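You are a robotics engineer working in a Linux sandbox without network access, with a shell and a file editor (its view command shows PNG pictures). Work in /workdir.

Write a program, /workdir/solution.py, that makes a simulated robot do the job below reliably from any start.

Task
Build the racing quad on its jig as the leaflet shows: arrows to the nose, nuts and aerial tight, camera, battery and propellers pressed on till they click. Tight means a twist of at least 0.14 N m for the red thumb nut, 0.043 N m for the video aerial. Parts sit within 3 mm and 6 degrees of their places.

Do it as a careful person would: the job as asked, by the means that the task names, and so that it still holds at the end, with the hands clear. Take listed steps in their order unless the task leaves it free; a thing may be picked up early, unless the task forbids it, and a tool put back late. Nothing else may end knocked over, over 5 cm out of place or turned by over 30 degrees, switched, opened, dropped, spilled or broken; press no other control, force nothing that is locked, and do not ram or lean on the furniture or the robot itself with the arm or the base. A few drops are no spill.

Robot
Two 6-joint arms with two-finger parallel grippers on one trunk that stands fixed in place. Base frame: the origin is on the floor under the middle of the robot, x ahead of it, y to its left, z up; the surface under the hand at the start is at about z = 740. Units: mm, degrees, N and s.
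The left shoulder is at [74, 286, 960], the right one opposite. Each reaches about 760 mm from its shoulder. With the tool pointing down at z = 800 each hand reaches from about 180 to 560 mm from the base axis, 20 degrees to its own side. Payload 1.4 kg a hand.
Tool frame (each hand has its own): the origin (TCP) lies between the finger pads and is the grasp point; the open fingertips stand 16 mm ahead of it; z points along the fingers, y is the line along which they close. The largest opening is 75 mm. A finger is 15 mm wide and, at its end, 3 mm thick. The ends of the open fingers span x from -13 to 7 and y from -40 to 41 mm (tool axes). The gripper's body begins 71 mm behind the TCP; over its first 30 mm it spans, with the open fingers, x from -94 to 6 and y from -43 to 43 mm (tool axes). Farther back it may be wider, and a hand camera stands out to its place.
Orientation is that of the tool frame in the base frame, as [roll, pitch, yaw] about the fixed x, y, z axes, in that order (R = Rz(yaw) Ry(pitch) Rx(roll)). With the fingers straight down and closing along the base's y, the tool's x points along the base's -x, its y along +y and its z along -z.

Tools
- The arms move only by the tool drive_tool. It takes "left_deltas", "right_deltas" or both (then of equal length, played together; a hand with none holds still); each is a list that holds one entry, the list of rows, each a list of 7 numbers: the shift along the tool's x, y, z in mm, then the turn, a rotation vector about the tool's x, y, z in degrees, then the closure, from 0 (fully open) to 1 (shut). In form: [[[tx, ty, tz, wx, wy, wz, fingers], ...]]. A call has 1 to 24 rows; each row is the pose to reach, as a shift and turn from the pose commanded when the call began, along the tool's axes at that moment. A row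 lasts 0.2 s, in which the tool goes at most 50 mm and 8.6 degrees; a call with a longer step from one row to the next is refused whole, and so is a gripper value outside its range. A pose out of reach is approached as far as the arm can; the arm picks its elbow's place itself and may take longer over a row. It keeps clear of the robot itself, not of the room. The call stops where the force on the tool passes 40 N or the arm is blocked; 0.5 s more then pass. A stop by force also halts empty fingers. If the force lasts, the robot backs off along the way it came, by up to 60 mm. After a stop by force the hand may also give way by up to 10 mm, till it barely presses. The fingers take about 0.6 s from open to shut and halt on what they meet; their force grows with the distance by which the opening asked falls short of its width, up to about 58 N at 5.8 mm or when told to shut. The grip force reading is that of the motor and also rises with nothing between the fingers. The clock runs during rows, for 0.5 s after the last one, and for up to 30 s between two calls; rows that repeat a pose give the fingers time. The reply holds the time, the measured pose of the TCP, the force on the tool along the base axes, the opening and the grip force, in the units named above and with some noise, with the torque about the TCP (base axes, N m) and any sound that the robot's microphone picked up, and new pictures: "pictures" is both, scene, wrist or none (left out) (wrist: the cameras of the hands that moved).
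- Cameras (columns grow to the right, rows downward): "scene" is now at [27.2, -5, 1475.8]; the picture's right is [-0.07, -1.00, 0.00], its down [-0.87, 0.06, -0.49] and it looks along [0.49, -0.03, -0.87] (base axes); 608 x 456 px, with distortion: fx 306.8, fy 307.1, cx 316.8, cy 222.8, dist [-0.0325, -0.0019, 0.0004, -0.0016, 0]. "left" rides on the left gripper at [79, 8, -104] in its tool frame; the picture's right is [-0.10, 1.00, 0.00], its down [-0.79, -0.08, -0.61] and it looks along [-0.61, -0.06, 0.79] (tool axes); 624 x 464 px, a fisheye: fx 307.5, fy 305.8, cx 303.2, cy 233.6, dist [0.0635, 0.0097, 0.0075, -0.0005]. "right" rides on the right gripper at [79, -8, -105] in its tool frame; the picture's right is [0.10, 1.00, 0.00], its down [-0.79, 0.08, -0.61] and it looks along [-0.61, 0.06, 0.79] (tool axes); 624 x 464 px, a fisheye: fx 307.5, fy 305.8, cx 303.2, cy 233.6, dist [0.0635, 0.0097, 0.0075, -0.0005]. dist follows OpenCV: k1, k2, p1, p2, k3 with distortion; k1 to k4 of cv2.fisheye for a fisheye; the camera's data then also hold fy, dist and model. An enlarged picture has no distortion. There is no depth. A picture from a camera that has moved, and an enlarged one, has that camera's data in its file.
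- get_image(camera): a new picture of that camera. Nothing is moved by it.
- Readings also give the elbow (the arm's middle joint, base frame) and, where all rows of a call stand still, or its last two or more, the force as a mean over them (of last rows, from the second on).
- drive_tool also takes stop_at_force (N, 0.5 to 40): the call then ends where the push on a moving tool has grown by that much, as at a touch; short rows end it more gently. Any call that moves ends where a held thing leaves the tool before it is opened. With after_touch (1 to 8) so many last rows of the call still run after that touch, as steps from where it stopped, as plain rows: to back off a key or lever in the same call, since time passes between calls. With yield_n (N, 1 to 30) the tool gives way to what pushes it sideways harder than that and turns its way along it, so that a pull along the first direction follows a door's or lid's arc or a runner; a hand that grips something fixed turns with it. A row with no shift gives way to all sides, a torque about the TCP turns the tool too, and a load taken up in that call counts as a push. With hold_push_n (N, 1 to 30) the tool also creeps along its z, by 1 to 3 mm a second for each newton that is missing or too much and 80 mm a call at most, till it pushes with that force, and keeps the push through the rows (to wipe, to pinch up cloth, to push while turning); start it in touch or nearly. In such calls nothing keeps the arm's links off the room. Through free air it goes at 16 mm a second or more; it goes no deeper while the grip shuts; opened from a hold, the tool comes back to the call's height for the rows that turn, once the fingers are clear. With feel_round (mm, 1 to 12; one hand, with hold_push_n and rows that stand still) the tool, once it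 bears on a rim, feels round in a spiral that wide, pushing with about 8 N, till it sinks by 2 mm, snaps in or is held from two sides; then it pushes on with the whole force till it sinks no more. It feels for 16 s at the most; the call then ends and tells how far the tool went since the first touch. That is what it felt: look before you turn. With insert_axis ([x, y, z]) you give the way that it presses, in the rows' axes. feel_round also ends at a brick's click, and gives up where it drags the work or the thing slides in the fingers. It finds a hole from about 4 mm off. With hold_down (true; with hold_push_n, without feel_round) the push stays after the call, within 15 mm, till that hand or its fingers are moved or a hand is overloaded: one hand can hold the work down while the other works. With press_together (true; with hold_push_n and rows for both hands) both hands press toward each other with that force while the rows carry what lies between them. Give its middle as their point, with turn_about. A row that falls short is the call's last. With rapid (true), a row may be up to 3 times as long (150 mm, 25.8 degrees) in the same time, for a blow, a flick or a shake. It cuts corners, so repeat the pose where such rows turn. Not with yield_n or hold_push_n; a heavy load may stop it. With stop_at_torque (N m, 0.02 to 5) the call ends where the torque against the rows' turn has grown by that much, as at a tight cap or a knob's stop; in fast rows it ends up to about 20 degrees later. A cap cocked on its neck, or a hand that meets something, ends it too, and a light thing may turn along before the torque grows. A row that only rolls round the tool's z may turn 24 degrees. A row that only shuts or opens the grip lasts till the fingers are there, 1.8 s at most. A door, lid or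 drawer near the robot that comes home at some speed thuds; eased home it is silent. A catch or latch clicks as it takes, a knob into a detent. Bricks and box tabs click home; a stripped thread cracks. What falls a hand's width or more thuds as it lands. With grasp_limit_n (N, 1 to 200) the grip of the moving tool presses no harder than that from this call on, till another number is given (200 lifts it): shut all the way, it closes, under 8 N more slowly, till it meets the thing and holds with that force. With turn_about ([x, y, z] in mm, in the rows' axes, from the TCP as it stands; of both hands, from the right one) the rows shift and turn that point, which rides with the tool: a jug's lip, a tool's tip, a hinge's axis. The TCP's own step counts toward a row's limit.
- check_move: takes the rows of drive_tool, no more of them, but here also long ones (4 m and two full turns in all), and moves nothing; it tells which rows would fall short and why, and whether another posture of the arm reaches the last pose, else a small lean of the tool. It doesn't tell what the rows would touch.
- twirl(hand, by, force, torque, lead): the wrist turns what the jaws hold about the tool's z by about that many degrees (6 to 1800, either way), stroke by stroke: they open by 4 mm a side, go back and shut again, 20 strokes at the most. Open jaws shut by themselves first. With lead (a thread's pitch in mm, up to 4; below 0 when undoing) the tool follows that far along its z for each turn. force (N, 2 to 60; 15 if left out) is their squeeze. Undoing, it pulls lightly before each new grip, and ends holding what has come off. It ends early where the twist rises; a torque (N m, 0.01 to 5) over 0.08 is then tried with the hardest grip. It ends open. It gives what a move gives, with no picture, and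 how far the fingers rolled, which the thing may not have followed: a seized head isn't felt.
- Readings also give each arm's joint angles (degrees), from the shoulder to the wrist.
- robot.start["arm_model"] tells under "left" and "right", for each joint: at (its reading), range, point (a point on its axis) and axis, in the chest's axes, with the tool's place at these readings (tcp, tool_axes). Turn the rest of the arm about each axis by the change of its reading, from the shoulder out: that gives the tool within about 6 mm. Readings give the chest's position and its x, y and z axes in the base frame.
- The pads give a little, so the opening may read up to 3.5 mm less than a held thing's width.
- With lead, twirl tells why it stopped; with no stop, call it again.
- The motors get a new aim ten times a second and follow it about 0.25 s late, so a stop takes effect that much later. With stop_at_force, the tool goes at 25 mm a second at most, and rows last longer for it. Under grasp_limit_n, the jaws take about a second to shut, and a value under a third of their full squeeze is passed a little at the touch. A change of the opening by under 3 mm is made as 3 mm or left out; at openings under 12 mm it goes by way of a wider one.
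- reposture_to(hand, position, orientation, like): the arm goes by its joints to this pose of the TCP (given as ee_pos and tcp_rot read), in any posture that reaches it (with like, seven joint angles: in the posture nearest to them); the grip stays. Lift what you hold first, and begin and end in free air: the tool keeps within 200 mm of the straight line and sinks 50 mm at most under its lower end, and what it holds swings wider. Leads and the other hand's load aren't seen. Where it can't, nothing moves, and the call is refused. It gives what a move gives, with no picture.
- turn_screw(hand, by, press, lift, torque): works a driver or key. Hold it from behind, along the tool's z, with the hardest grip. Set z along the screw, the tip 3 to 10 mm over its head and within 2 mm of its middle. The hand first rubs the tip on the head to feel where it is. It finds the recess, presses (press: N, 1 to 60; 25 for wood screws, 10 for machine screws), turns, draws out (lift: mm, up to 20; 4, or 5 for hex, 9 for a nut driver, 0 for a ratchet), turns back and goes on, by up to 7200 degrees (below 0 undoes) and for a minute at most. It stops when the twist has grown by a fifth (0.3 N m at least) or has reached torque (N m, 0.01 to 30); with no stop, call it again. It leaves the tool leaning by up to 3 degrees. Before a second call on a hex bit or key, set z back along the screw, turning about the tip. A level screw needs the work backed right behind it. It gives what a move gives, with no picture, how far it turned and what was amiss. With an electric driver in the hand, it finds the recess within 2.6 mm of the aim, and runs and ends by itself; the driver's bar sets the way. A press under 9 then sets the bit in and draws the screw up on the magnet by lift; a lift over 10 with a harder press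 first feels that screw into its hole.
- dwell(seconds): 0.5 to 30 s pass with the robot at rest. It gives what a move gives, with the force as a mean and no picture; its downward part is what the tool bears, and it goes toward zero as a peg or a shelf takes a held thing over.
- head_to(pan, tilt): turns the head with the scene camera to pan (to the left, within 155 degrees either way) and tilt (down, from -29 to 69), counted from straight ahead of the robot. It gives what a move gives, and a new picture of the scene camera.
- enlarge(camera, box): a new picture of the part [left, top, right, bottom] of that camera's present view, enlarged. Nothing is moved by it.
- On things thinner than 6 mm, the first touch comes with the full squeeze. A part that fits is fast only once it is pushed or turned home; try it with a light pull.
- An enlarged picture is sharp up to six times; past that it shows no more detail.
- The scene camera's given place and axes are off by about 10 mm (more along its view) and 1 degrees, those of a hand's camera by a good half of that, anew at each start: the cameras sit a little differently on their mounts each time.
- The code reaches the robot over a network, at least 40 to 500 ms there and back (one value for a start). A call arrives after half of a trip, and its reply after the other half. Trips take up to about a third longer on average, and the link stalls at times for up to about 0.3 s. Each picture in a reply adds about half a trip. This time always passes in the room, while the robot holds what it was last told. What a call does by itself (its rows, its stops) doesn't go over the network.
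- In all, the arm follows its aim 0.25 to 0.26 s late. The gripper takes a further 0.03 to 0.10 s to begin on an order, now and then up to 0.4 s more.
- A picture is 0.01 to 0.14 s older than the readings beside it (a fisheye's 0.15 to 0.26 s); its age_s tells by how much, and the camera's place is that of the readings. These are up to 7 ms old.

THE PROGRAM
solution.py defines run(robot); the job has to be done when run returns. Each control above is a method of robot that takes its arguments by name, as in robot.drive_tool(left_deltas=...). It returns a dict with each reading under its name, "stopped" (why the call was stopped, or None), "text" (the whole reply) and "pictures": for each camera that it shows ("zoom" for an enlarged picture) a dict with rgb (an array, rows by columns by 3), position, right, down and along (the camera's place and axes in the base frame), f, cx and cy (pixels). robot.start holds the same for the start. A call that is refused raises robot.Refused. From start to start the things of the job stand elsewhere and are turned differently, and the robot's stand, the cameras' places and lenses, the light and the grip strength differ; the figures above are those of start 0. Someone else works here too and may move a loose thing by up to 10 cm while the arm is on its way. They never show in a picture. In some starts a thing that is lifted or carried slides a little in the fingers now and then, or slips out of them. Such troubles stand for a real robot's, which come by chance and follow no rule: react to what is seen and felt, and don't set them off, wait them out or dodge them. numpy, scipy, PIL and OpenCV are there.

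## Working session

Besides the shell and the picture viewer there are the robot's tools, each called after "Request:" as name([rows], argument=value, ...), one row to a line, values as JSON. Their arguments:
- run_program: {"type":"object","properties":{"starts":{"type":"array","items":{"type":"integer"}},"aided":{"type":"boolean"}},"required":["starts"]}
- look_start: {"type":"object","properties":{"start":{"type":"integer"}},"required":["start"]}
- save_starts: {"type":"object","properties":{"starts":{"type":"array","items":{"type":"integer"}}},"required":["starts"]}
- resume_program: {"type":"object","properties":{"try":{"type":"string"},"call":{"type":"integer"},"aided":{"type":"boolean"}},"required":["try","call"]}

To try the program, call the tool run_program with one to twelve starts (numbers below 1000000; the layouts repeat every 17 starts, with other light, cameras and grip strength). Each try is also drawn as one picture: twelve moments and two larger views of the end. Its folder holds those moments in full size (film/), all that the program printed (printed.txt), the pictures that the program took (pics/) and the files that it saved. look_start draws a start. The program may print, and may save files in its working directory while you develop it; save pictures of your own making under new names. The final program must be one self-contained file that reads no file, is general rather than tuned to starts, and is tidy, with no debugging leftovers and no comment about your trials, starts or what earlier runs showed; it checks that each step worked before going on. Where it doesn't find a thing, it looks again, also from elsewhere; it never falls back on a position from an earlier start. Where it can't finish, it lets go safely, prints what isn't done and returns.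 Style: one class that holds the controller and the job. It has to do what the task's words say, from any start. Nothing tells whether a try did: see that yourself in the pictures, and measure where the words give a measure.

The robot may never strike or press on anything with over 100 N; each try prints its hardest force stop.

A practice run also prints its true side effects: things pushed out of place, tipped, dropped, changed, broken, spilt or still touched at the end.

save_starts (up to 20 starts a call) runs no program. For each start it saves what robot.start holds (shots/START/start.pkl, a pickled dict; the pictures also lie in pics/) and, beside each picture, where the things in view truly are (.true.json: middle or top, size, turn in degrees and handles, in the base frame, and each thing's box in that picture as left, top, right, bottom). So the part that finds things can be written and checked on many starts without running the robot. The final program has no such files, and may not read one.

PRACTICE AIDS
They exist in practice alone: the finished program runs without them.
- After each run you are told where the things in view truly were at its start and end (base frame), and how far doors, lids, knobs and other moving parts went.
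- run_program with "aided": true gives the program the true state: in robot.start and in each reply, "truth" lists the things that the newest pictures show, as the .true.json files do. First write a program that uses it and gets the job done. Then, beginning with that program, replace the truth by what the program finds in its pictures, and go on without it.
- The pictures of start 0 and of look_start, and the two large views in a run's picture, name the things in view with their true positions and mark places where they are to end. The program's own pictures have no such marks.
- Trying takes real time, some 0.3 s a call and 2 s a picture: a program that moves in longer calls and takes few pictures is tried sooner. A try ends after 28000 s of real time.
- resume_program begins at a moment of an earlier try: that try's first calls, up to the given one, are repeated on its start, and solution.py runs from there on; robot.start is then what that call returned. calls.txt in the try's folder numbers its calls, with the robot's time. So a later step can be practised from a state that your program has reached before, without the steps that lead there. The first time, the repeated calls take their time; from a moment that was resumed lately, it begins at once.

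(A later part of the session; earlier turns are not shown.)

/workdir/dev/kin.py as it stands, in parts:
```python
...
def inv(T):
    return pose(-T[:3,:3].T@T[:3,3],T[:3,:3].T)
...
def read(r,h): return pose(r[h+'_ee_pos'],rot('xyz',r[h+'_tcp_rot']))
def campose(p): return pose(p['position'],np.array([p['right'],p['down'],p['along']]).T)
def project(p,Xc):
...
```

View /workdir/v/a.png

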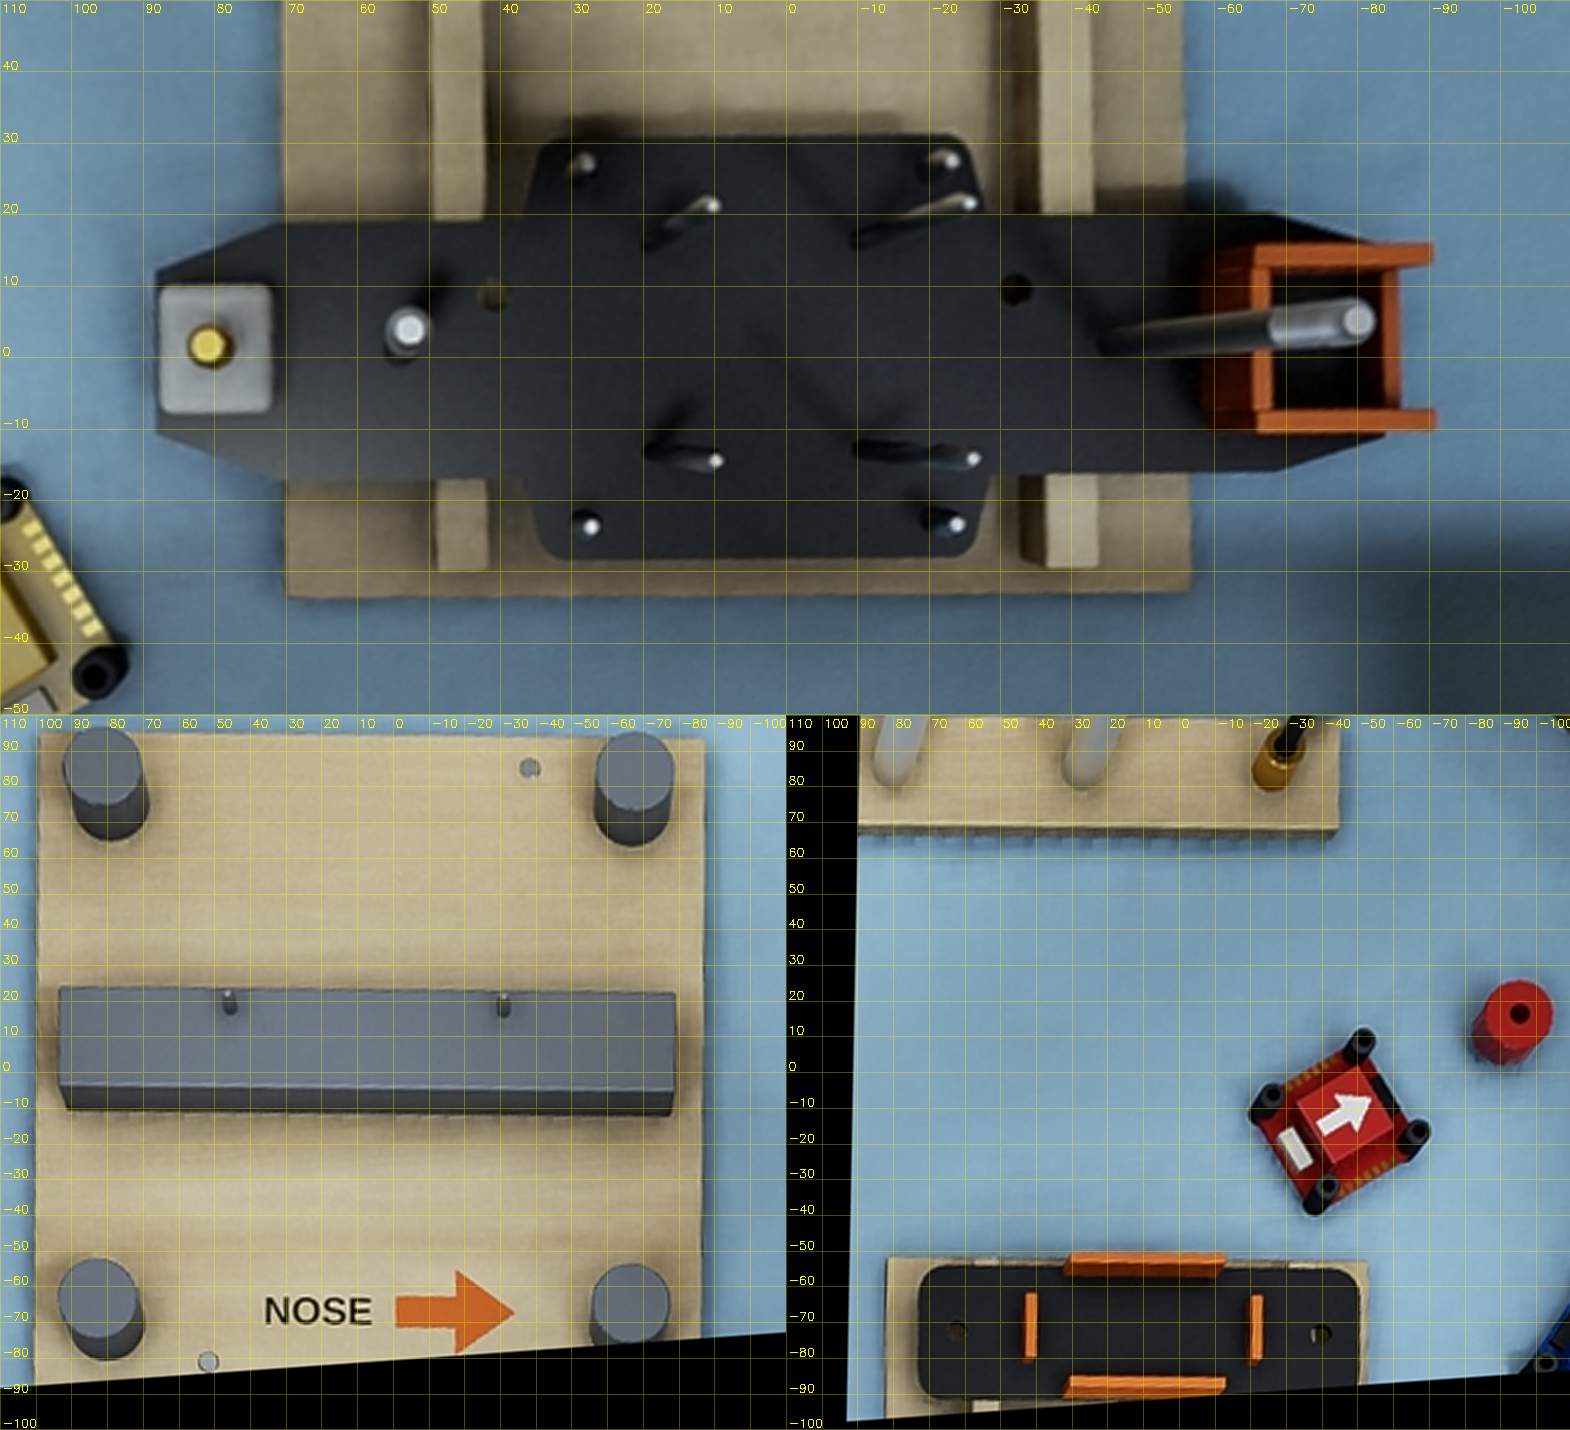

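```bash
mkdir -p /workdir/src && cd /workdir && cat > src/a_geometry.py <<'EOF'
"""Builds the racing quad on its jig.

Every part is known as a small solid model.  The head camera finds the parts; the hand
cameras fit the models to the edges in their pictures, which tells where a part lies, how
it sits in the fingers and where its seat is.  The same fits keep correcting the arms'
readings.  Lengths are in mm, angles in degrees, poses are 4 x 4 matrices.
"""
from types import SimpleNamespace as Record

import cv2
import numpy as np
from scipy.spatial import ConvexHull
from scipy.spatial.transform import Rotation

cv2.setNumThreads(1)

# ---------------------------------------------------------------- poses

UP = np.array([0.0, 0.0, 1.0])
TABLE_Z = 740.0


def turn(axes, degrees):
    return Rotation.from_euler(axes, degrees, degrees=True).as_matrix()


def pose(position=(0, 0, 0), rotation=np.eye(3)):
    T = np.eye(4)
    T[:3, :3], T[:3, 3] = rotation, position
    return T


def flat(x, y, z, yaw=0.0):
    return pose((x, y, z), turn("z", yaw))


def inverse(T):
    return pose(-T[:3, :3].T @ T[:3, 3], T[:3, :3].T)


def carry(T, points):
    return np.asarray(points, float) @ T[:3, :3].T + T[:3, 3]


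def shifted(T, shift):
    return pose(shift) @ T


def raised(T, height):
    return shifted(T, (0, 0, height))


def step_of(T):
    """A pose as six numbers: its shift and its rotation vector."""
    return np.r_[T[:3, 3], Rotation.from_matrix(T[:3, :3]).as_rotvec(degrees=True)]


def pose_of(step):
    return pose(step[:3], Rotation.from_rotvec(step[3:], degrees=True).as_matrix())


def yaw_of(T):
    return np.degrees(np.arctan2(T[1, 0], T[0, 0]))


def tilt_of(T):
    return np.degrees(np.arccos(np.clip(T[2, 2], -1, 1)))


def wrap(angle, period=360.0):
    return (angle + period / 2) % period - period / 2


def norm(v):
    return np.linalg.norm(v, axis=-1)


def unit(v):
    return v / np.maximum(norm(v), 1e-9)[..., None]


def dot(a, b):
    return (a * b).sum(-1)

EOF
cat > src/b_solids.py <<'EOF'

# ---------------------------------------------------------------- solid models
# A shape is a set of convex solids, pierced by upright holes.  Its edges are kept as rows of
# (centre, tangent, outward direction, radius of the rounding, reach of the rounding, side).

MAX_FACES = 40


def edge_rows(points, tangent, normal_a, normal_b, bevel):
    points, tangent, normal_a, normal_b = np.broadcast_arrays(points, tangent, normal_a, normal_b)
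    outward = unit(normal_a + normal_b)
    reach = dot(outward, normal_a)[:, None]
    centre = points - outward * bevel / reach
    return np.hstack([centre, tangent, outward, 0 * reach + bevel, reach, 0 * reach])


def along(a, b, spacing=1.5):
    count = max(1, round(norm(b - a) / spacing + 0.013))
    return a + (b - a) * ((np.arange(count) + 0.5) / count)[:, None]


def rim(x, y, radius, z, slope_a, slope_b, bevel=0.0):
    """A round edge between two faces whose normals are given as (outward, upward)."""
    count = max(12, round(4 * radius + 0.013))
    angle = np.arange(count) * 2 * np.pi / count
    out = np.c_[np.cos(angle), np.sin(angle), 0 * angle]
    return edge_rows(out * radius + (x, y, z), np.cross(UP, out), out * slope_a[0] + UP * slope_a[1],
                     out * slope_b[0] + UP * slope_b[1], bevel)


def solid(corners, colour, edges):
    hull = ConvexHull(corners)
    faces = hull.equations[np.unique(hull.equations.round(4) + 0.0, axis=0, return_index=True)[1]]
    return Record(corners=np.asarray(corners, float), faces=faces, colour=colour, edges=edges)


def slab(outline, z0, z1, colour, bevel=0.0):
    """A convex outline, given anticlockwise, drawn up from z0 to z1."""
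    foot = np.c_[outline, np.full(len(outline), z0)]
    top = foot + UP * (z1 - z0)
    tangents = unit(np.roll(foot, -1, 0) - foot)
    normals = np.cross(tangents, UP)
    edges = []
    for i in range(len(foot)):
        j = (i + 1) % len(foot)
        edges.append(edge_rows(along(top[i], top[j]), tangents[i], normals[i], UP, bevel))
        if z1 - z0 > 0.5:
            edges.append(edge_rows(along(foot[i], foot[j]), tangents[i], normals[i], -UP, bevel))
            edges.append(edge_rows(along(foot[j], top[j]), UP, normals[i], normals[j], bevel))
    return solid(np.vstack([foot, top]), colour, np.vstack(edges))


def box(x0, x1, y0, y1, z0, z1, colour, bevel=0.0):
    return slab([(x0, y0), (x1, y0), (x1, y1), (x0, y1)], z0, z1, colour, bevel)


def rounded(half_x, half_y, radius):
    """The outline of a rectangle with round corners."""
    angles = np.radians([(quarter + t) * 90 for quarter in range(4) for t in (0, 0.25, 0.5, 0.75, 1)])
    signs = np.repeat([(1, 1), (-1, 1), (-1, -1), (1, -1)], 5, 0)
    return signs * (half_x - radius, half_y - radius) + radius * np.c_[np.cos(angles), np.sin(angles)]


def lathed(x, y, profile, colour, bevel=0.0):
    """A convex round body on an upright axis; the profile lists (radius, z) from below."""
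    profile = np.array(profile, float)
    runs = unit(np.diff(profile, axis=0))
    slopes = [(0, -1), *np.c_[runs[:, 1], -runs[:, 0]], (0, 1)]
    edges = [rim(x, y, r, z, slopes[i], slopes[i + 1], bevel) for i, (r, z) in enumerate(profile)]
    for a, b in zip(profile, profile[1:]):
        edges += [[(x, y, z, 0, 0, 1, 0, 0, 0, r, 1, side) for r, z in along(a, b) for side in (-1, 1)]]
    sides = 16 if len(profile) < 3 else 12
    angle = np.arange(sides) * 2 * np.pi / sides
    corners = [(x + 1.01 * r * np.cos(a), y + 1.01 * r * np.sin(a), z) for r, z in profile for a in angle]
    return solid(corners, colour, np.vstack(edges))


def disc(x, y, radius, z0, z1, colour, bevel=0.0):
    return lathed(x, y, [(radius, z0), (radius, z1)], colour, bevel)


def faceted(corners, colour, bevel=0.0):
    """The convex hull of some corners."""
    hull, edges = ConvexHull(corners), []
    for i, triangle in enumerate(hull.simplices):
        for k, j in enumerate(hull.neighbors[i]):
            normal_a, normal_b = hull.equations[[i, j], :3]
            if j > i and normal_a @ normal_b < 0.97:
                a, b = hull.points[np.delete(triangle, k)]
                edges.append(edge_rows(along(a, b, 1.0), unit(b - a), normal_a, normal_b, bevel))
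    return solid(corners, colour, np.vstack(edges))


def moved(piece, T):
    edges = piece.edges.copy()
    edges[:, :3] = carry(T, edges[:, :3])
    edges[:, 3:6], edges[:, 6:9] = edges[:, 3:6] @ T[:3, :3].T, edges[:, 6:9] @ T[:3, :3].T
    return solid(carry(T, piece.corners), piece.colour, edges)


def arrow(x0, x1, x2, y, half_shaft, half_head, z, colour):
    """A printed arrow that points along x."""
    return [box(x0, x1, y - half_shaft, y + half_shaft, z - 0.3, z + 0.05, colour),
            slab([(x1, y - half_head), (x2, y), (x1, y + half_head)], z - 0.3, z + 0.05, colour)]


def shape(solids, holes=()):
    """Joins solids; a hole is (x, y, radius, foot z, top z)."""
    faces = np.tile([0, 0, 0, -1.0], (len(solids), max(len(s.faces) for s in solids), 1))
    for k, s in enumerate(solids):
        faces[k, :len(s.faces)] = s.faces
    edges = [s.edges for s in solids]
    for x, y, radius, z0, z1 in holes:
        edges += [rim(x, y, radius, z1, (-1, 0), (0, 1)), rim(x, y, radius, z0, (-1, 0), (0, -1))]
    middles = np.array([(s.corners.min(0) + s.corners.max(0)) / 2 for s in solids])
    radii = np.array([norm(s.corners - m).max() for s, m in zip(solids, middles)])
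    corners = np.vstack([s.corners for s in solids])
    middle = (corners.min(0) + corners.max(0)) / 2
    return Record(solids=solids, faces=faces, colours=np.array([s.colour for s in solids], float), holes=holes,
                  edges=np.vstack(edges), middles=middles, radii=radii, corners=corners, middle=middle,
                  radius=norm(corners - middle).max())


def cast(form, eye, rays):
    """How far each ray from the eye goes till it meets the shape, and the colour and normal there."""
    depth, colour, normal = np.full(len(rays), np.inf), np.zeros((len(rays), 3)), np.zeros((len(rays), 3))
    offsets = form.middles - eye
    ray, piece = np.nonzero(dot(offsets, offsets) - (rays @ offsets.T) ** 2 < form.radii ** 2)
    if not len(ray):
        return depth, colour, normal
    faces, ways = form.faces[piece], rays[ray]
    rate = np.einsum("nkj,nj->nk", faces[..., :3], ways)
    rate[rate == 0] = 1e-12
    crossing = -(form.faces[..., :3] @ eye + form.faces[..., 3])[piece] / rate
    entries = np.where(rate < 0, crossing, -np.inf)
    face = entries.argmax(1)
    enter, leave = entries.max(1), np.where(rate > 0, crossing, np.inf).min(1)
    normals = faces[np.arange(len(ray)), face, :3]
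    for x, y, radius, _, _ in form.holes:
        start = eye[:2] - (x, y)
        inside = norm(start + ways[:, :2] * np.maximum(enter, 0)[:, None]) < radius
        a, b = dot(ways[inside, :2], ways[inside, :2]) + 1e-12, ways[inside, :2] @ start
        enter[inside] = (np.sqrt(np.maximum(b * b - a * (start @ start - radius ** 2), 0)) - b) / a
        normals[inside] = -UP
    hits = np.nonzero((enter < leave) & (enter > 0))[0]
    hits = hits[np.argsort(-enter[hits])]
    depth[ray[hits]], colour[ray[hits]], normal[ray[hits]] = enter[hits], form.colours[piece[hits]], normals[hits]
    return depth, colour, normal


def edge_points(form, eye):
    """Where the shape's edges show from the eye: points, tangents, and which of them are outlines."""
    centre, tangent, outward = form.edges[:, :3], form.edges[:, 3:6], form.edges[:, 6:9]
    radius, reach, side = form.edges[:, 9:].T
    sight = unit(centre - eye)
    across = unit(np.cross(tangent, sight))
    lean = dot(across, outward)
    across *= np.where(side != 0, side, np.sign(lean))[:, None]
    outline = (side != 0) | (np.abs(lean) > reach)
    points = centre + radius[:, None] * np.where(outline[:, None], across, outward)
    usable = (outline | (dot(outward, sight) < 0)) & (np.abs(dot(tangent, sight)) < 0.97)
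    return Record(points=points, tangent=tangent, across=across, outline=outline, usable=usable,
                  bevel=np.where(side != 0, 0, radius))

EOF
cat > src/d_vision.py <<'EOF'

# ---------------------------------------------------------------- fitting models to pictures
# A body is a shape with a pose T, and what is believed of that pose: a mean (prior) and a
# covariance (spread) of the six-number step from it.  A view is a picture whose camera is such a body.

OPPONENT = np.array([[0.3, 0.3, 0.3], [0.707, -0.707, 0], [0.408, 0.408, -0.816]])


def spread_of(xy, z, tilt, yaw):
    return np.diag(np.square([xy, xy, z, tilt, tilt, yaw]))


def body(name, form, T, spread=None):
    return Record(name=name, form=form, T=T, prior=T, spread=spread, score=0.0, seen=0)


def settle(thing, T, spread):
    thing.T, thing.prior, thing.spread = T, T, spread


def tone(rgb):
    """Colours as brightness and two hues, in which a change of light is only an offset."""
    return (np.log(np.asarray(rgb, np.float32) + 10) @ OPPONENT.T).astype(np.float32)


def camera_pose(picture):
    return pose(picture["position"], np.array([picture["right"], picture["down"], picture["along"]]).T)


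def make_view(picture, T=None, spread=None):
    rgb = picture["rgb"].astype(np.float32)
    view = body("view", None, camera_pose(picture) if T is None else T, spread)
    view.f, view.centre, view.size = picture["f"], np.array([picture["cx"], picture["cy"]]), np.array(rgb.shape[1::-1])
    view.rgb, view.tones = cv2.GaussianBlur(rgb, (0, 0), 0.6), tone(cv2.GaussianBlur(rgb, (0, 0), 1.0))
    return view


def pixels(view, points):
    local = carry(inverse(view.T), points)
    return view.centre + view.f * local[..., :2] / np.maximum(local[..., 2:], 1e-3)


def sight_lines(view, uv):
    xy = (np.asarray(uv, float) - view.centre) / view.f
    return unit(np.concatenate([xy, np.ones_like(xy[..., :1])], -1)) @ view.T[:3, :3].T


def on_plane(view, uv, z):
    rays = sight_lines(view, uv)
    return view.T[:3, 3] + rays * (z - view.T[2, 3]) / np.minimum(rays[..., 2:], -1e-3)


def in_frame(view, uv, margin=0):
    return ((uv >= margin) & (uv <= view.size - 1 - margin)).all(-1)


def read_pixels(image, uv):
    uv = uv.astype(np.float32)
    grid = uv.reshape(len(uv), -1, 2)
    found = cv2.remap(image, grid, None, cv2.INTER_LINEAR, borderMode=cv2.BORDER_REPLICATE)
    return found.reshape(*uv.shape[:-1], *image.shape[2:])


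def trace(scene, eye, rays):
    """What the rays meet among the bodies or on the table: depth, shaded colour and which body."""
    depth = (TABLE_Z - eye[2]) / np.minimum(rays[:, 2], -1e-3)
    colour, owner = np.tile(np.array(TABLE_BLUE, float), (len(rays), 1)), np.full(len(rays), -1)
    for k, thing in enumerate(scene):
        back = inverse(thing.T)
        local_eye, local_rays = carry(back, eye), rays @ back[:3, :3].T
        offset = thing.form.middle - local_eye
        near = np.nonzero(offset @ offset - (local_rays @ offset) ** 2 < thing.form.radius ** 2)[0]
        if len(near):
            d, c, n = cast(thing.form, local_eye, local_rays[near])
            first = (d < depth[near]) | (np.isfinite(d) & (owner[near] < 0))
            shade = 0.58 + 0.42 * (n[first] @ thing.T[2, :3]).clip(-0.6, 1)
            depth[near[first]], colour[near[first]], owner[near[first]] = d[first], c[first] * shade[:, None], k
    return depth, colour, owner


def visible_edges(view, thing, scene, most=400):
    """Samples of the body's edges that should show in the view, with the tones on their two sides."""
    eye = view.T[:3, 3]
    edge = edge_points(thing.form, carry(inverse(thing.T), eye))
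    index = np.nonzero(edge.usable & in_frame(view, pixels(view, carry(thing.T, edge.points)), 4))[0]
    if len(index) > 3 * most:
        index = index[np.linspace(0, len(index) - 1, 3 * most).astype(int)]
    points, across = carry(thing.T, edge.points[index]), edge.across[index] @ thing.T[:3, :3].T
    distance = norm(points - eye)
    gap = np.maximum(1.5 * distance / view.f, 0.35 + 0.45 * edge.bevel[index])
    sides = np.vstack([points - across * gap[:, None], points + across * gap[:, None]])
    scene = [thing] + [other for other in scene if other is not thing]
    depth, colour, owner = trace(scene, eye, unit(sides - eye))
    depth, tones, owner = depth.reshape(2, -1) - distance, tone(colour).reshape(2, -1, 3), owner.reshape(2, -1)
    at_edge = (owner == 0) & (np.abs(depth) < 4 * gap + 0.5)
    keep = np.where(edge.outline[index], at_edge[0] & (depth[1] > -4 * gap - 0.5), at_edge[0] & at_edge[1])
    keep &= norm(tones[1] - tones[0]) > 0.16
    keep = np.nonzero(keep)[0]
    if len(keep) > most:
        keep = keep[np.linspace(0, len(keep) - 1, most).astype(int)]
    index, points = index[keep], points[keep]
    uv = pixels(view, points)
    tangent = unit(pixels(view, points + 0.1 * edge.tangent[index] @ thing.T[:3, :3].T) - uv)
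    normal = tangent[:, ::-1] * (1, -1)
    normal *= np.sign(dot(normal, pixels(view, points + 0.1 * across[keep]) - uv))[:, None]
    return Record(view=view, thing=thing, index=index, points=edge.points[index], normal=normal,
                  inner=tones[0, keep], outer=tones[1, keep], outline=edge.outline[index])


def likeness(seen, expected):
    """From 0 to 1: how well steps of tone across an edge agree with the expected ones."""
    size = norm(expected)
    share = dot(seen, expected) / size ** 2
    miss = np.sqrt(np.maximum(dot(seen, seen) / size ** 2 - share ** 2, 0))
    return np.clip(np.minimum(1.6 * share, 1) - 0.9 * miss / np.maximum(share, 0.6), 0, 1)


def find_edges(samples, reach):
    """Looks across each sampled edge, up to reach pixels either way, for its place in the picture."""
    view, normal = samples.view, samples.normal
    uv = pixels(view, carry(samples.thing.T, samples.points))
    offsets = np.arange(-reach - 3, reach + 4)
    line = uv[:, None] + offsets[:, None] * normal[:, None]
    beside = 1.2 * normal[:, None, ::-1] * (1, -1)
    tones = read_pixels(view.tones, line)
    rgb = sum(read_pixels(view.rgb, line + k * beside) for k in (-1, 0, 1)) / 3
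    match = likeness(tones[:, 4:] - tones[:, :-4], (samples.outer - samples.inner)[:, None])[:, 1:-1]
    slope = norm(rgb[:, 2:] - rgb[:, :-2])[:, 1:-1]
    before, here, after = slope[:, :-2], slope[:, 1:-1], slope[:, 2:]
    peak = (here >= before) & (here > after)
    merit = match * peak * (0.5 + 0.5 * here / (here.max(1, keepdims=True) + 1e-6))
    best = (merit * (1 - 0.5 * (offsets[3:-3] / (reach + 1)) ** 2)).argmax(1)
    pick = np.arange(len(uv)), best
    fine = 0.5 * (before - after)[pick] / np.minimum((before + after - 2 * here)[pick], -1e-6)
    samples.found = uv + normal * (offsets[3:-3][best] + fine.clip(-0.5, 0.5))[:, None]
    samples.match = match[pick] * peak[pick] * in_frame(view, samples.found, 2)
    samples.weight = samples.match * np.minimum(here[pick] / 20, 1) * np.where(samples.outline, 1, 0.5)


def misses(samples):
    """How far, in pixels, the found edges lie from the model's, and how that changes with the
    steps of the body and of the camera."""
    view, thing, normal = samples.view, samples.thing, samples.normal
    relative = inverse(view.T) @ thing.T
    local = carry(relative, samples.points)
    xy = local[:, :2] / local[:, 2:]
    pull = np.c_[normal, -dot(normal, xy)] * view.f / local[:, 2:]
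    pull_body = pull @ relative[:3, :3]
    return (dot(samples.found - view.centre - view.f * xy, normal),
            np.c_[pull_body, np.radians(np.cross(samples.points, pull_body))],
            -np.c_[pull, np.radians(np.cross(local, pull))])


def fit(views, things, scene, reach=12, most=400):
    """Moves the things and cameras that have a spread till the models lie on the pictures' edges.
    Each gets its remaining covariance as .doubt; each thing gets the share of its edges that
    were found as .score and their number as .seen."""
    free = [b for b in (*views, *things) if b.spread is not None]
    slot = {id(b): np.arange(6 * k, 6 * k + 6) for k, b in enumerate(free)}
    reaches = [r for r in (40, 24, 14, 8) if r < reach] + [5, 3, 3]
    for k, reach in enumerate([int(reach)] + reaches):
        if k in (0, len(reaches) - 2):
            sets = [visible_edges(view, thing, scene, most) for view in views for thing in things]
            sets = [s for s in sets if len(s.points) > 3]
        for samples in sets:
            find_edges(samples, reach)
        for softness in (0.8 * reach, 0.45 * reach, 0.25 * reach):
            H, g = np.zeros((6 * len(free),) * 2), np.zeros(6 * len(free))
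            for b in free:
                info = np.linalg.inv(b.spread)
                H[np.ix_(slot[id(b)], slot[id(b)])] = info
                g[slot[id(b)]] = -info @ step_of(inverse(b.prior) @ b.T)
            for samples in sets:
                miss, by_body, by_camera = misses(samples)
                weight = samples.weight / (1 + (miss / softness) ** 2) ** 2 / (0.5 + softness) ** 2
                movers = [(b, J) for b, J in ((samples.thing, by_body), (samples.view, by_camera)) if id(b) in slot]
                if movers:
                    where, J = np.concatenate([slot[id(b)] for b, _ in movers]), np.hstack([J for _, J in movers])
                    H[np.ix_(where, where)] += J.T @ (J * weight[:, None])
                    g[where] += J.T @ (miss * weight)
            steps = np.linalg.solve(H, g)
            for b in free:
                b.T = b.T @ pose_of(steps[slot[id(b)]])
    doubt = np.linalg.inv(H)
    for b in free:
        b.doubt = doubt[np.ix_(slot[id(b)], slot[id(b)])]
    for thing in things:
        mine = [s for s in sets if s.thing is thing]
        hits = np.concatenate([(s.match > 0.25) & (np.abs(misses(s)[0]) < 1.5) for s in mine] or [[]])
        thing.score, thing.seen = (hits.mean() if len(hits) else 0.0), int(hits.sum())
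    return sets


def best_shift(sets, reach, stride):
    """The shift in the picture that lays the sampled edges best on it, and how well they then agree."""
    view = sets[0].view
    uv = np.vstack([pixels(view, carry(s.thing.T, s.points)) for s in sets])
    normal, expected = np.vstack([s.normal for s in sets]), np.vstack([s.outer - s.inner for s in sets])
    keep = np.linspace(0, len(uv) - 1, min(len(uv), 160)).astype(int)
    span = np.arange(-(reach // stride), reach // stride + 1) * stride
    shifts = np.stack(np.meshgrid(span, span), -1).reshape(-1, 2)
    places, gap = uv[keep, None] + shifts, normal[keep, None] * (1.2 + 0.6 * stride)
    steps = read_pixels(view.tones, places + gap) - read_pixels(view.tones, places - gap)
    agreement = likeness(steps, expected[keep, None]).mean(0)
    return shifts[agreement.argmax()], agreement.max()


def swing(view, point, shift):
    """The turn about the camera that moves a point by a shift in the picture."""
    uv = pixels(view, point)
    axis = np.cross(sight_lines(view, uv), sight_lines(view, uv + shift))
    return pose(view.T[:3, 3]) @ pose(rotation=Rotation.from_rotvec(axis).as_matrix()) @ pose(-view.T[:3, 3])

EOF
cat > src/c_parts.py <<'EOF'

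# ---------------------------------------------------------------- the kit
# Each part's frame has its origin on its underside, z up, and x towards the nose (an arm's: towards its motor).

TABLE_BLUE, WOOD, GREY, BLACK = (130, 168, 198), (190, 170, 130), (102, 107, 120), (30, 31, 36)
ORANGE, RED, BLUE, YELLOW = (200, 95, 30), (165, 28, 30), (20, 65, 160), (190, 150, 30)
GREEN, PURPLE, TEAL, BRASS = (45, 125, 45), (88, 35, 150), (20, 125, 135), (175, 125, 25)
WHITE, STEEL, SLATE, DARK_STEEL = (200, 204, 204), (172, 176, 184), (68, 96, 135), (85, 87, 92)
CORNERS = ((1, 1), (-1, 1), (-1, -1), (1, -1))


def jig_shape():
    h, t, top, m = v('j.h', 93), v('j.t', 6), v('j.top', 22), v('j.m', 73)
    return shape([
        box(-h, h, -h, h, 0, t, WOOD, v('j.b', 0.5)),
        box(-v('j.bl', 85), v('j.bl', 85), -v('j.bw', 13), v('j.bw', 13), t, top, GREY, v('j.b', 0.5)),
        *[disc(m * i, m * j, v('j.r', 10.5), t, v('j.ph', 25), GREY, v('j.b2', 0.3)) for i, j in CORNERS],
        *[lathed(v('j.px', 38) * i, v('j.py', 8), [(2, top), (2, top + 4), (0.9, top + v('j.pin', 7))], GREY) for i in (-1, 1)],
        *arrow(v('j.a0', 7), v('j.a1', 24), v('j.a2', 40), v('j.ay', -69), v('j.as', 4.5), v('j.ah', 11.5), t, ORANGE),
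        *[disc(v('j.sx', 45) * i, v('j.sy', 83) * i, v('j.sr', 2.8), t - 0.3, t + 0.1, STEEL) for i in (-1, 1)]])


def bottom_plate_shape():
    t, w, e = v('b.t', 3), v('b.w', 19), v('b.e', 11.8)
    x0, x1, x2, x3 = v('b.x0', -88), v('b.x1', -70.5), v('b.x2', 76), v('b.x3', 91)
    wing = [(v('b.w0', 34), w - 1), (v('b.w1', 31.8), v('b.wy1', 27.5)), (v('b.w2', 30.2), v('b.wy2', 30)), (v('b.w3', 27), 31)]
    wing += [(-x, y) for x, y in wing[::-1]]
    c0, c1, cw, ch, wall = v('b.c0', 66), v('b.c1', 90), v('b.cw', 12.5), v('b.ch', 18), v('b.wall', 2.5)
    stud, sma = v('b.stud', 50), v('b.sma', -79)
    return shape([
        slab([(x0, -e), (x1, -w), (x2, -w), (x3, -v('b.e2', 11.8)), (x3, v('b.e2', 11.8)), (x2, w), (x1, w), (x0, e)], 0, t, BLACK),
        slab(wing + [(-x, -y) for x, y in wing], 0, t, BLACK),
        *[lathed(15.25 * i, 15.25 * j, [(v('b.pr', 1.5), t), (v('b.pr', 1.5), v('b.p1', 38)), (v('b.pt', 0.7), v('b.p2', 42))], DARK_STEEL) for i, j in CORNERS],
        *[lathed(v('b.q', 25.5) * i, v('b.q', 25.5) * j, [(v('b.qr', 2), t), (v('b.qr', 2), v('b.q1', 8)), (0.9, v('b.q2', 12))], DARK_STEEL) for i, j in CORNERS],
        *[disc(stud * i, 0, v('b.sr', 3), t, v('b.s1', 45), DARK_STEEL) for i in (-1, 1)],
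        *[lathed(stud * i, 0, [(v('b.sr2', 3), v('b.s1', 45)), (v('b.sr2', 3), v('b.s2', 55.5)), (v('b.sr3', 2), v('b.s3', 57))], STEEL) for i in (-1, 1)],
        box(sma - v('b.kx', 8), sma + v('b.kx', 8), -v('b.ky', 9), v('b.ky', 9), t, v('b.kz', 15), (135, 137, 138), v('b.kb', 1.2)),
        lathed(sma, 0, [(v('b.mr', 3), v('b.kz', 15)), (v('b.mr', 3), v('b.m1', 22)), (v('b.mr2', 2), v('b.m2', 23))], BRASS),
        box(c0, c1, cw - wall, cw, t, ch, ORANGE, 0.3), box(c0, c1, -cw, wall - cw, t, ch, ORANGE, 0.3),
        box(c0, c0 + wall, wall - cw, cw - wall, t, v('b.ch1', 18), ORANGE, 0.3),
        box(c1 - wall, c1, wall - cw, cw - wall, t, v('b.ch2', 8), ORANGE, 0.3)],
        [(v('b.hx', 38) * i, v('b.hy', 8), v('b.hr', 2.4), 0, t) for i in (-1, 1)])


def arm_shape(colour):
    t, w, m = v('a.t', 5), v('a.w', 7), v('a.m', 82)
    r = v('a.r', 12)
    return shape([
        box(v('a.x0', -7.5), m - 10, -w, w, 0, t, colour, v('a.b', 0.3)),
        disc(m, 0, v('a.pad', 14), 0, t, colour, v('a.b', 0.3)),
        disc(m, 0, v('a.r0', 11), t, v('a.z0', 8), DARK_STEEL),
        disc(m, 0, r, v('a.z0', 8), v('a.z1', 10), STEEL), disc(m, 0, r, v('a.z1', 10), v('a.z2', 17), colour),
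        lathed(m, 0, [(r, v('a.z2', 17)), (r, v('a.z3', 19)), (v('a.r3', 11.2), v('a.z4', 20))], STEEL),
        lathed(m, 0, [(v('a.sr', 2.5), v('a.z4', 20)), (v('a.sr', 2.5), v('a.s1', 27)), (v('a.st', 1.2), 30)], (140, 144, 150)),
        box(v('a.c0', 19), v('a.c1', 25.5), -v('a.cw', 4), v('a.cw', 4), t, v('a.cz', 7.5), BLACK, 0.3),
        box(v('a.c1', 25.5), m - 10, -v('a.lw', 2.4), v('a.lw', 2.4), t, v('a.lz', 6.5), BLACK, 0.6)],
        [(0, 0, v('a.h0', 2), 0, t), (v('a.hx', 14.4), 0, v('a.h1', 2.5), 0, t)])


def board_shape(colour, ink):
    h, z0, z1, c, top = v('d.h', 18), v('d.z0', 2), v('d.z1', 3.6), v('d.c', 10), v('d.top', 11)
    return shape([
        box(-h, h, -h, h, z0, z1, colour),
        box(-v('d.cx', 10), v('d.cx', 10), -c, c, z1, top, colour, v('d.b', 0.5)),
        *[disc(15.25 * i, 15.25 * j, v('d.r', 3.75), 0, v('d.gz', 12), BLACK, v('d.gb', 0.3)) for i, j in CORNERS],
        box(v('d.w0', -16.5), v('d.w1', -12), -v('d.ww', 6), v('d.ww', 6), z1, v('d.wz', 7), WHITE, 0.3),
        box(v('d.k0', 12), v('d.k1', 16.5), -v('d.kw', 6), v('d.kw', 6), z1, v('d.kz', 6), BLACK, 0.3),
        *arrow(v('d.a0', -7.5), v('d.a1', 0), v('d.a2', 8), 0, v('d.as', 2.2), v('d.ah', 5.5), top, ink)],
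        [(15.25 * i, 15.25 * j, v('d.hr', 2), 0, v('d.gz', 12)) for i, j in CORNERS])


def top_plate_shape():
    t, y0, y1, x0, x1 = v('t.t', 3), v('t.y0', 15.5), v('t.y1', 18.5), v('t.x0', 30), v('t.x1', 33)
    return shape([
        slab(rounded(v('t.l', 63), v('t.w', 19), v('t.r', 8)), 0, t, BLACK),
        *[box(-v('t.cl', 22), v('t.cl', 22), *sorted((y0 * i, y1 * i)), t, v('t.cz', 11), ORANGE, v('t.b', 0.5)) for i in (-1, 1)],
        *[box(*sorted((x0 * i, x1 * i)), -v('t.ew', 8), v('t.ew', 8), t, v('t.ez', 9), ORANGE, v('t.b', 0.5)) for i in (-1, 1)]],
        [(v('t.hx', 50) * i, 0, v('t.hr', 3.4), 0, t) for i in (-1, 1)])


def sleeve_shape():
    return shape([disc(0, 0, v('s.r', 6), 0, 42, STEEL, v('s.b', 0.5))], [(0, 0, v('s.hr', 3.3), 0, 42)])


def nut_shape():
    return shape([disc(0, 0, v('n.r', 9.8), 0, v('n.z', 14), RED, v('n.b', 0.3))], [(0, 0, v('n.hr', 3), 0, v('n.z', 14))])


def aerial_shape():
    z0, z1 = v('e.z0', 10), v('e.z1', 44)
    return shape([disc(0, 0, v('e.r0', 5.5), 0, z0, BRASS, 0.5), disc(0, 0, v('e.r1', 2.5), z0, z1, BLACK),
                  lathed(0, 0, [(v('e.r2', 9), z1), (v('e.r2', 9), v('e.z2', 58)), (v('e.r3', 7.5), v('e.z3', 60))], TEAL)])


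def camera_shape():
    lens = moved(disc(0, 0, v('c.r', 6), v('c.l', 9.5), v('c.lx', 17), BLACK, 0.5), pose((0, 0, v('c.lz', 15)), turn("y", 90)))
    return shape([box(-v('c.l', 9.5), v('c.l', 9.5), -v('c.w', 9.5), v('c.w', 9.5), 0, v('c.z', 26), WHITE, v('c.b', 1.2)), lens])


def battery_shape():
    l, w, z = v('y.l', 29.5), v('y.w', 15), v('y.z', 28)
    return shape([box(-l, l, -w, w, 0, z, SLATE, v('y.b', 1.8))])


def propeller_shape(colour):
    half = [(6, -2.5), (v('p.x1', 22), -v('p.w1', 6)), (v('p.x2', 38), -v('p.w2', 5)), (v('p.l', 51), -0.8)]
    outline = half + [(x, -y) for x, y in half[::-1]]
    blade = slab(outline, v('p.z0', 4.5), v('p.z1', 5.5), colour)
    return shape([disc(0, 0, v('p.r', 7), 0, v('p.z', 10), colour, v('p.b', 0.4)), blade, moved(blade, flat(0, 0, 0, 180))],
                 [(0, 0, v('p.hr', 2.6), 0, v('p.z', 10))])


def tray_shape():
    return shape([box(-v('r.l', 68), v('r.l', 68), -v('r.w', 75), v('r.w', 75), 0, v('r.t', 4), WOOD, 0.5),
                  *[box(v('r.x', 45) * i - v('r.rw', 4), v('r.x', 45) * i + v('r.rw', 4), -v('r.rl', 70), v('r.rl', 70), v('r.t', 4), 14, WOOD, 0.5) for i in (-1, 1)]])


def rack_shape():
    return shape([box(-v('k.l', 72), v('k.l', 72), -v('k.w', 16), v('k.w', 16), 0, 6, WOOD, 0.5)])


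def make_forms():
    return {"jig": jig_shape(), "bottom plate": bottom_plate_shape(), "top plate": top_plate_shape(),
            "green arm": arm_shape(GREEN), "purple arm": arm_shape(PURPLE),
            "red board": board_shape(RED, WHITE), "blue board": board_shape(BLUE, WHITE),
            "yellow board": board_shape(YELLOW, BLACK), "sleeve": sleeve_shape(), "nut": nut_shape(),
            "aerial": aerial_shape(), "camera": camera_shape(), "battery": battery_shape(),
            "green propeller": propeller_shape(GREEN), "purple propeller": propeller_shape(PURPLE),
            "tray": tray_shape(), "rack": rack_shape()}

EOF
cat > dev/lib.py <<'EOF'
import sys,os,pickle,json,time,glob
os.environ['OMP_NUM_THREADS']='1';os.environ['OPENBLAS_NUM_THREADS']='1'
PAR=json.load(open('/workdir/dev/par.json')) if os.path.exists('/workdir/dev/par.json') else {}
DEF={}
def v(n,d):
    DEF[n]=d
    return PAR.get(n,d)
for _f in sorted(glob.glob('/workdir/src/*.py')): exec(compile(open(_f).read(),_f,'exec'))
np.set_printoptions(precision=2,suppress=True,linewidth=200)
def overlay(view,sets,scale=1,crop=None):
    im=cv2.resize(np.clip(view.rgb,0,255).astype(np.uint8),None,fx=scale,fy=scale,interpolation=cv2.INTER_CUBIC)
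    for s in sets:
        if s.view is not view: continue
        uv=(pixels(view,carry(s.thing.T,s.points))+.5)*scale-.5
        ok=(s.match>.25)&(np.abs(misses(s)[0])<1.5) if hasattr(s,'found') else np.ones(len(uv),bool)
        for p,o in zip(uv,ok): cv2.circle(im,(int(p[0]*16),int(p[1]*16)),14,(0,255,0) if o else (255,0,255),-1,cv2.LINE_AA,4)
    return im
def tile(ims,cols,f):
    h=max(i.shape[0] for i in ims);w=max(i.shape[1] for i in ims)
    M=np.zeros((h*((len(ims)+cols-1)//cols),w*cols,3),np.uint8)
    for k,i in enumerate(ims): M[(k//cols)*h:(k//cols)*h+i.shape[0],(k%cols)*w:(k%cols)*w+i.shape[1]]=i
    cv2.imwrite(f,M[...,::-1])
def undistort(p,f=330,size=(760,620),c=(380,330)):
    u,w=np.meshgrid(np.arange(size[0]),np.arange(size[1]));x=(u-c[0])/f;y=(w-c[1])/f
    r=np.hypot(x,y)+1e-9;t=np.arctan(r);k=p['dist'];t2=t*t
    s=t*(1+t2*(k[0]+t2*(k[1]+t2*(k[2]+t2*k[3]))))/r
    q=dict(p);q.update(rgb=cv2.remap(p['rgb'],(p['cx']+p['f']*x*s).astype('f4'),(p['cy']+p['fy']*y*s).astype('f4'),cv2.INTER_CUBIC),f=f,cx=c[0],cy=c[1]);return q
EOF
cat > dev/t1.py <<'EOF'
exec(open('/workdir/dev/lib.py').read())
t=time.time();F=make_forms();print(time.time()-t,{k:len(f.edges) for k,f in F.items()})
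L=pickle.load(open('/workdir/runs/005_start9/log.pkl','rb'))
def world9():
    def arm(n,x,y,a): return body(n,F[n],flat(x,y,740,a)@flat(-44.3,0,0),spread_of(3,.1,.1,3))
    def B(n,x,y,z,a,s=3,r=3): return body(n,F[n],flat(x,y,z,a),spread_of(s,.1,.1,r))
    return [B('jig',379,35,740,-90),B('bottom plate',242,-204.5,754,-90,.5,1),B('top plate',327,-205,754,-90,.5,1),
     arm('green arm',217,253,89),arm('green arm',306,203,77),arm('purple arm',224,4,173),arm('purple arm',401,240,90),
     B('red board',392,-265,740,-58,.5),B('blue board',325,-344,740,56,.5),B('yellow board',199,-86,740,31,.5),
     B('sleeve',494,-135,746,0,.5),B('sleeve',494,-190,746,0,.5),B('aerial',494,-245,746,0),B('nut',265,-367,740,0,.5),B('nut',417,-305,740,0,8),
     B('green propeller',367,386,740,-96,.5),B('green propeller',247,113,740,117,.5),B('purple propeller',348,361,740,-103,.5),B('purple propeller',299,442,740,-162,.5),
     B('battery',494,225,740,-90,10,10),B('camera',500,305,740,-90,10,10),B('tray',278,-205,740,-90,5),B('rack',494,-190,740,-90)]
if __name__=='__main__':
    W=world9();ims=[]
    for i in range(4,10):
        V=make_view(L[i][2]['pictures']['zoom'],spread=spread_of(10,10,1,1))
        t=time.time()
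        sets=[s for s in (visible_edges(V,b,W) for b in W) if len(s.points)>3]
        sh,a=best_shift(sets,30,2);V.T=inverse(swing(V,on_plane(V,V.size/2,740),sh))@V.T
        t1=time.time()
        sets=fit([V],W,W,8);print(i,sh,a,t1-t,time.time()-t1,step_of(inverse(V.prior)@V.T),[(b.name,round(b.score,2)) for b in W if b.seen])
        ims.append(overlay(V,sets,1.4))
    tile(ims,2,'/workdir/v/a.png')
EOF
python3 dev/t1.py
```

```text
0.13274073600769043 {'jig': 2231, 'bottom plate': 2352, 'top plate': 936, 'green arm': 1101, 'purple arm': 1101, 'red board': 739, 'blue board': 739, 'yellow board': 739, 'sleeve': 130, 'nut': 120, 'aerial': 252, 'camera': 230, 'battery': 312, 'green propeller': 374, 'purple propeller': 374, 'tray': 1616, 'rack': 484}
4 [ 0 -6] 0.26959538 0.11462736129760742 0.26214122772216797 [ 2.54 -1.71 -5.27 -0.17 -0.04 -0.66] [('green arm', np.float64(0.38)), ('purple arm', np.float64(0.53)), ('green propeller', np.float64(0.63)), ('purple propeller', np.float64(0.63)), ('purple propeller', np.float64(0.59)), ('battery', np.float64(0.26)), ('camera', np.float64(0.1))]
5 [-8 -4] 0.29762855 0.11134028434753418 0.32297778129577637 [ 0.58  1.78 -2.7   0.01  0.52 -0.56] [('jig', np.float64(0.88)), ('top plate', np.float64(0.69)), ('green arm', np.float64(0.45)), ('purple arm', np.float64(0.66)), ('sleeve', np.float64(0.38)), ('battery', np.float64(0.2)), ('tray', np.float64(0.93)), ('rack', np.float64(0.91))]
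6 [-16   0] 0.48285943 0.059485435485839844 0.16896557807922363 [  5.05  -0.32 -13.36  -0.07   0.08  -0.36] [('top plate', np.float64(0.7)), ('red board', np.float64(0.82)), ('blue board', np.float64(0.66)), ('sleeve', np.float64(0.6)), ('sleeve', np.float64(0.72)), ('aerial', np.float64(0.56)), ('nut', np.float64(0.63)), ('tray', np.float64(0.79)), ('rack', np.float64(0.99))]
7 [ 0 -8] 0.22675654 0.06428885459899902 0.1748335361480713 [ 4.77  3.24 -5.09  0.07 -0.18 -0.47] [('green arm', np.float64(0.46)), ('green arm', np.float64(0.38)), ('purple propeller', np.float64(0.21)), ('purple propeller', np.float64(0.54))]
8 [-16  -4] 0.2769964 0.06528711318969727 0.1827104091644287 [-5.41  4.69 -9.21  0.19  0.84 -0.76] [('jig', np.float64(0.78)), ('bottom plate', np.float64(0.72)), ('top plate', np.float64(0.52)), ('green arm', np.float64(0.61)), ('green arm', np.float64(0.35)), ('purple arm', np.float64(0.41)), ('yellow board', np.float64(0.54)), ('green propeller', np.float64(0.59)), ('tray', np.float64(0.52))]
9 [-20  -2] 0.33134383 0.07204222679138184 0.18253707885742188 [  3.34   3.16 -12.83   0.18   0.21  -0.43] [('bottom plate', np.float64(0.58)), ('top plate', np.float64(0.6)), ('red board', np.float64(0.85)), ('blue board', np.float64(0.65)), ('nut', np.float64(0.62)), ('tray', np.float64(0.4))]
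```

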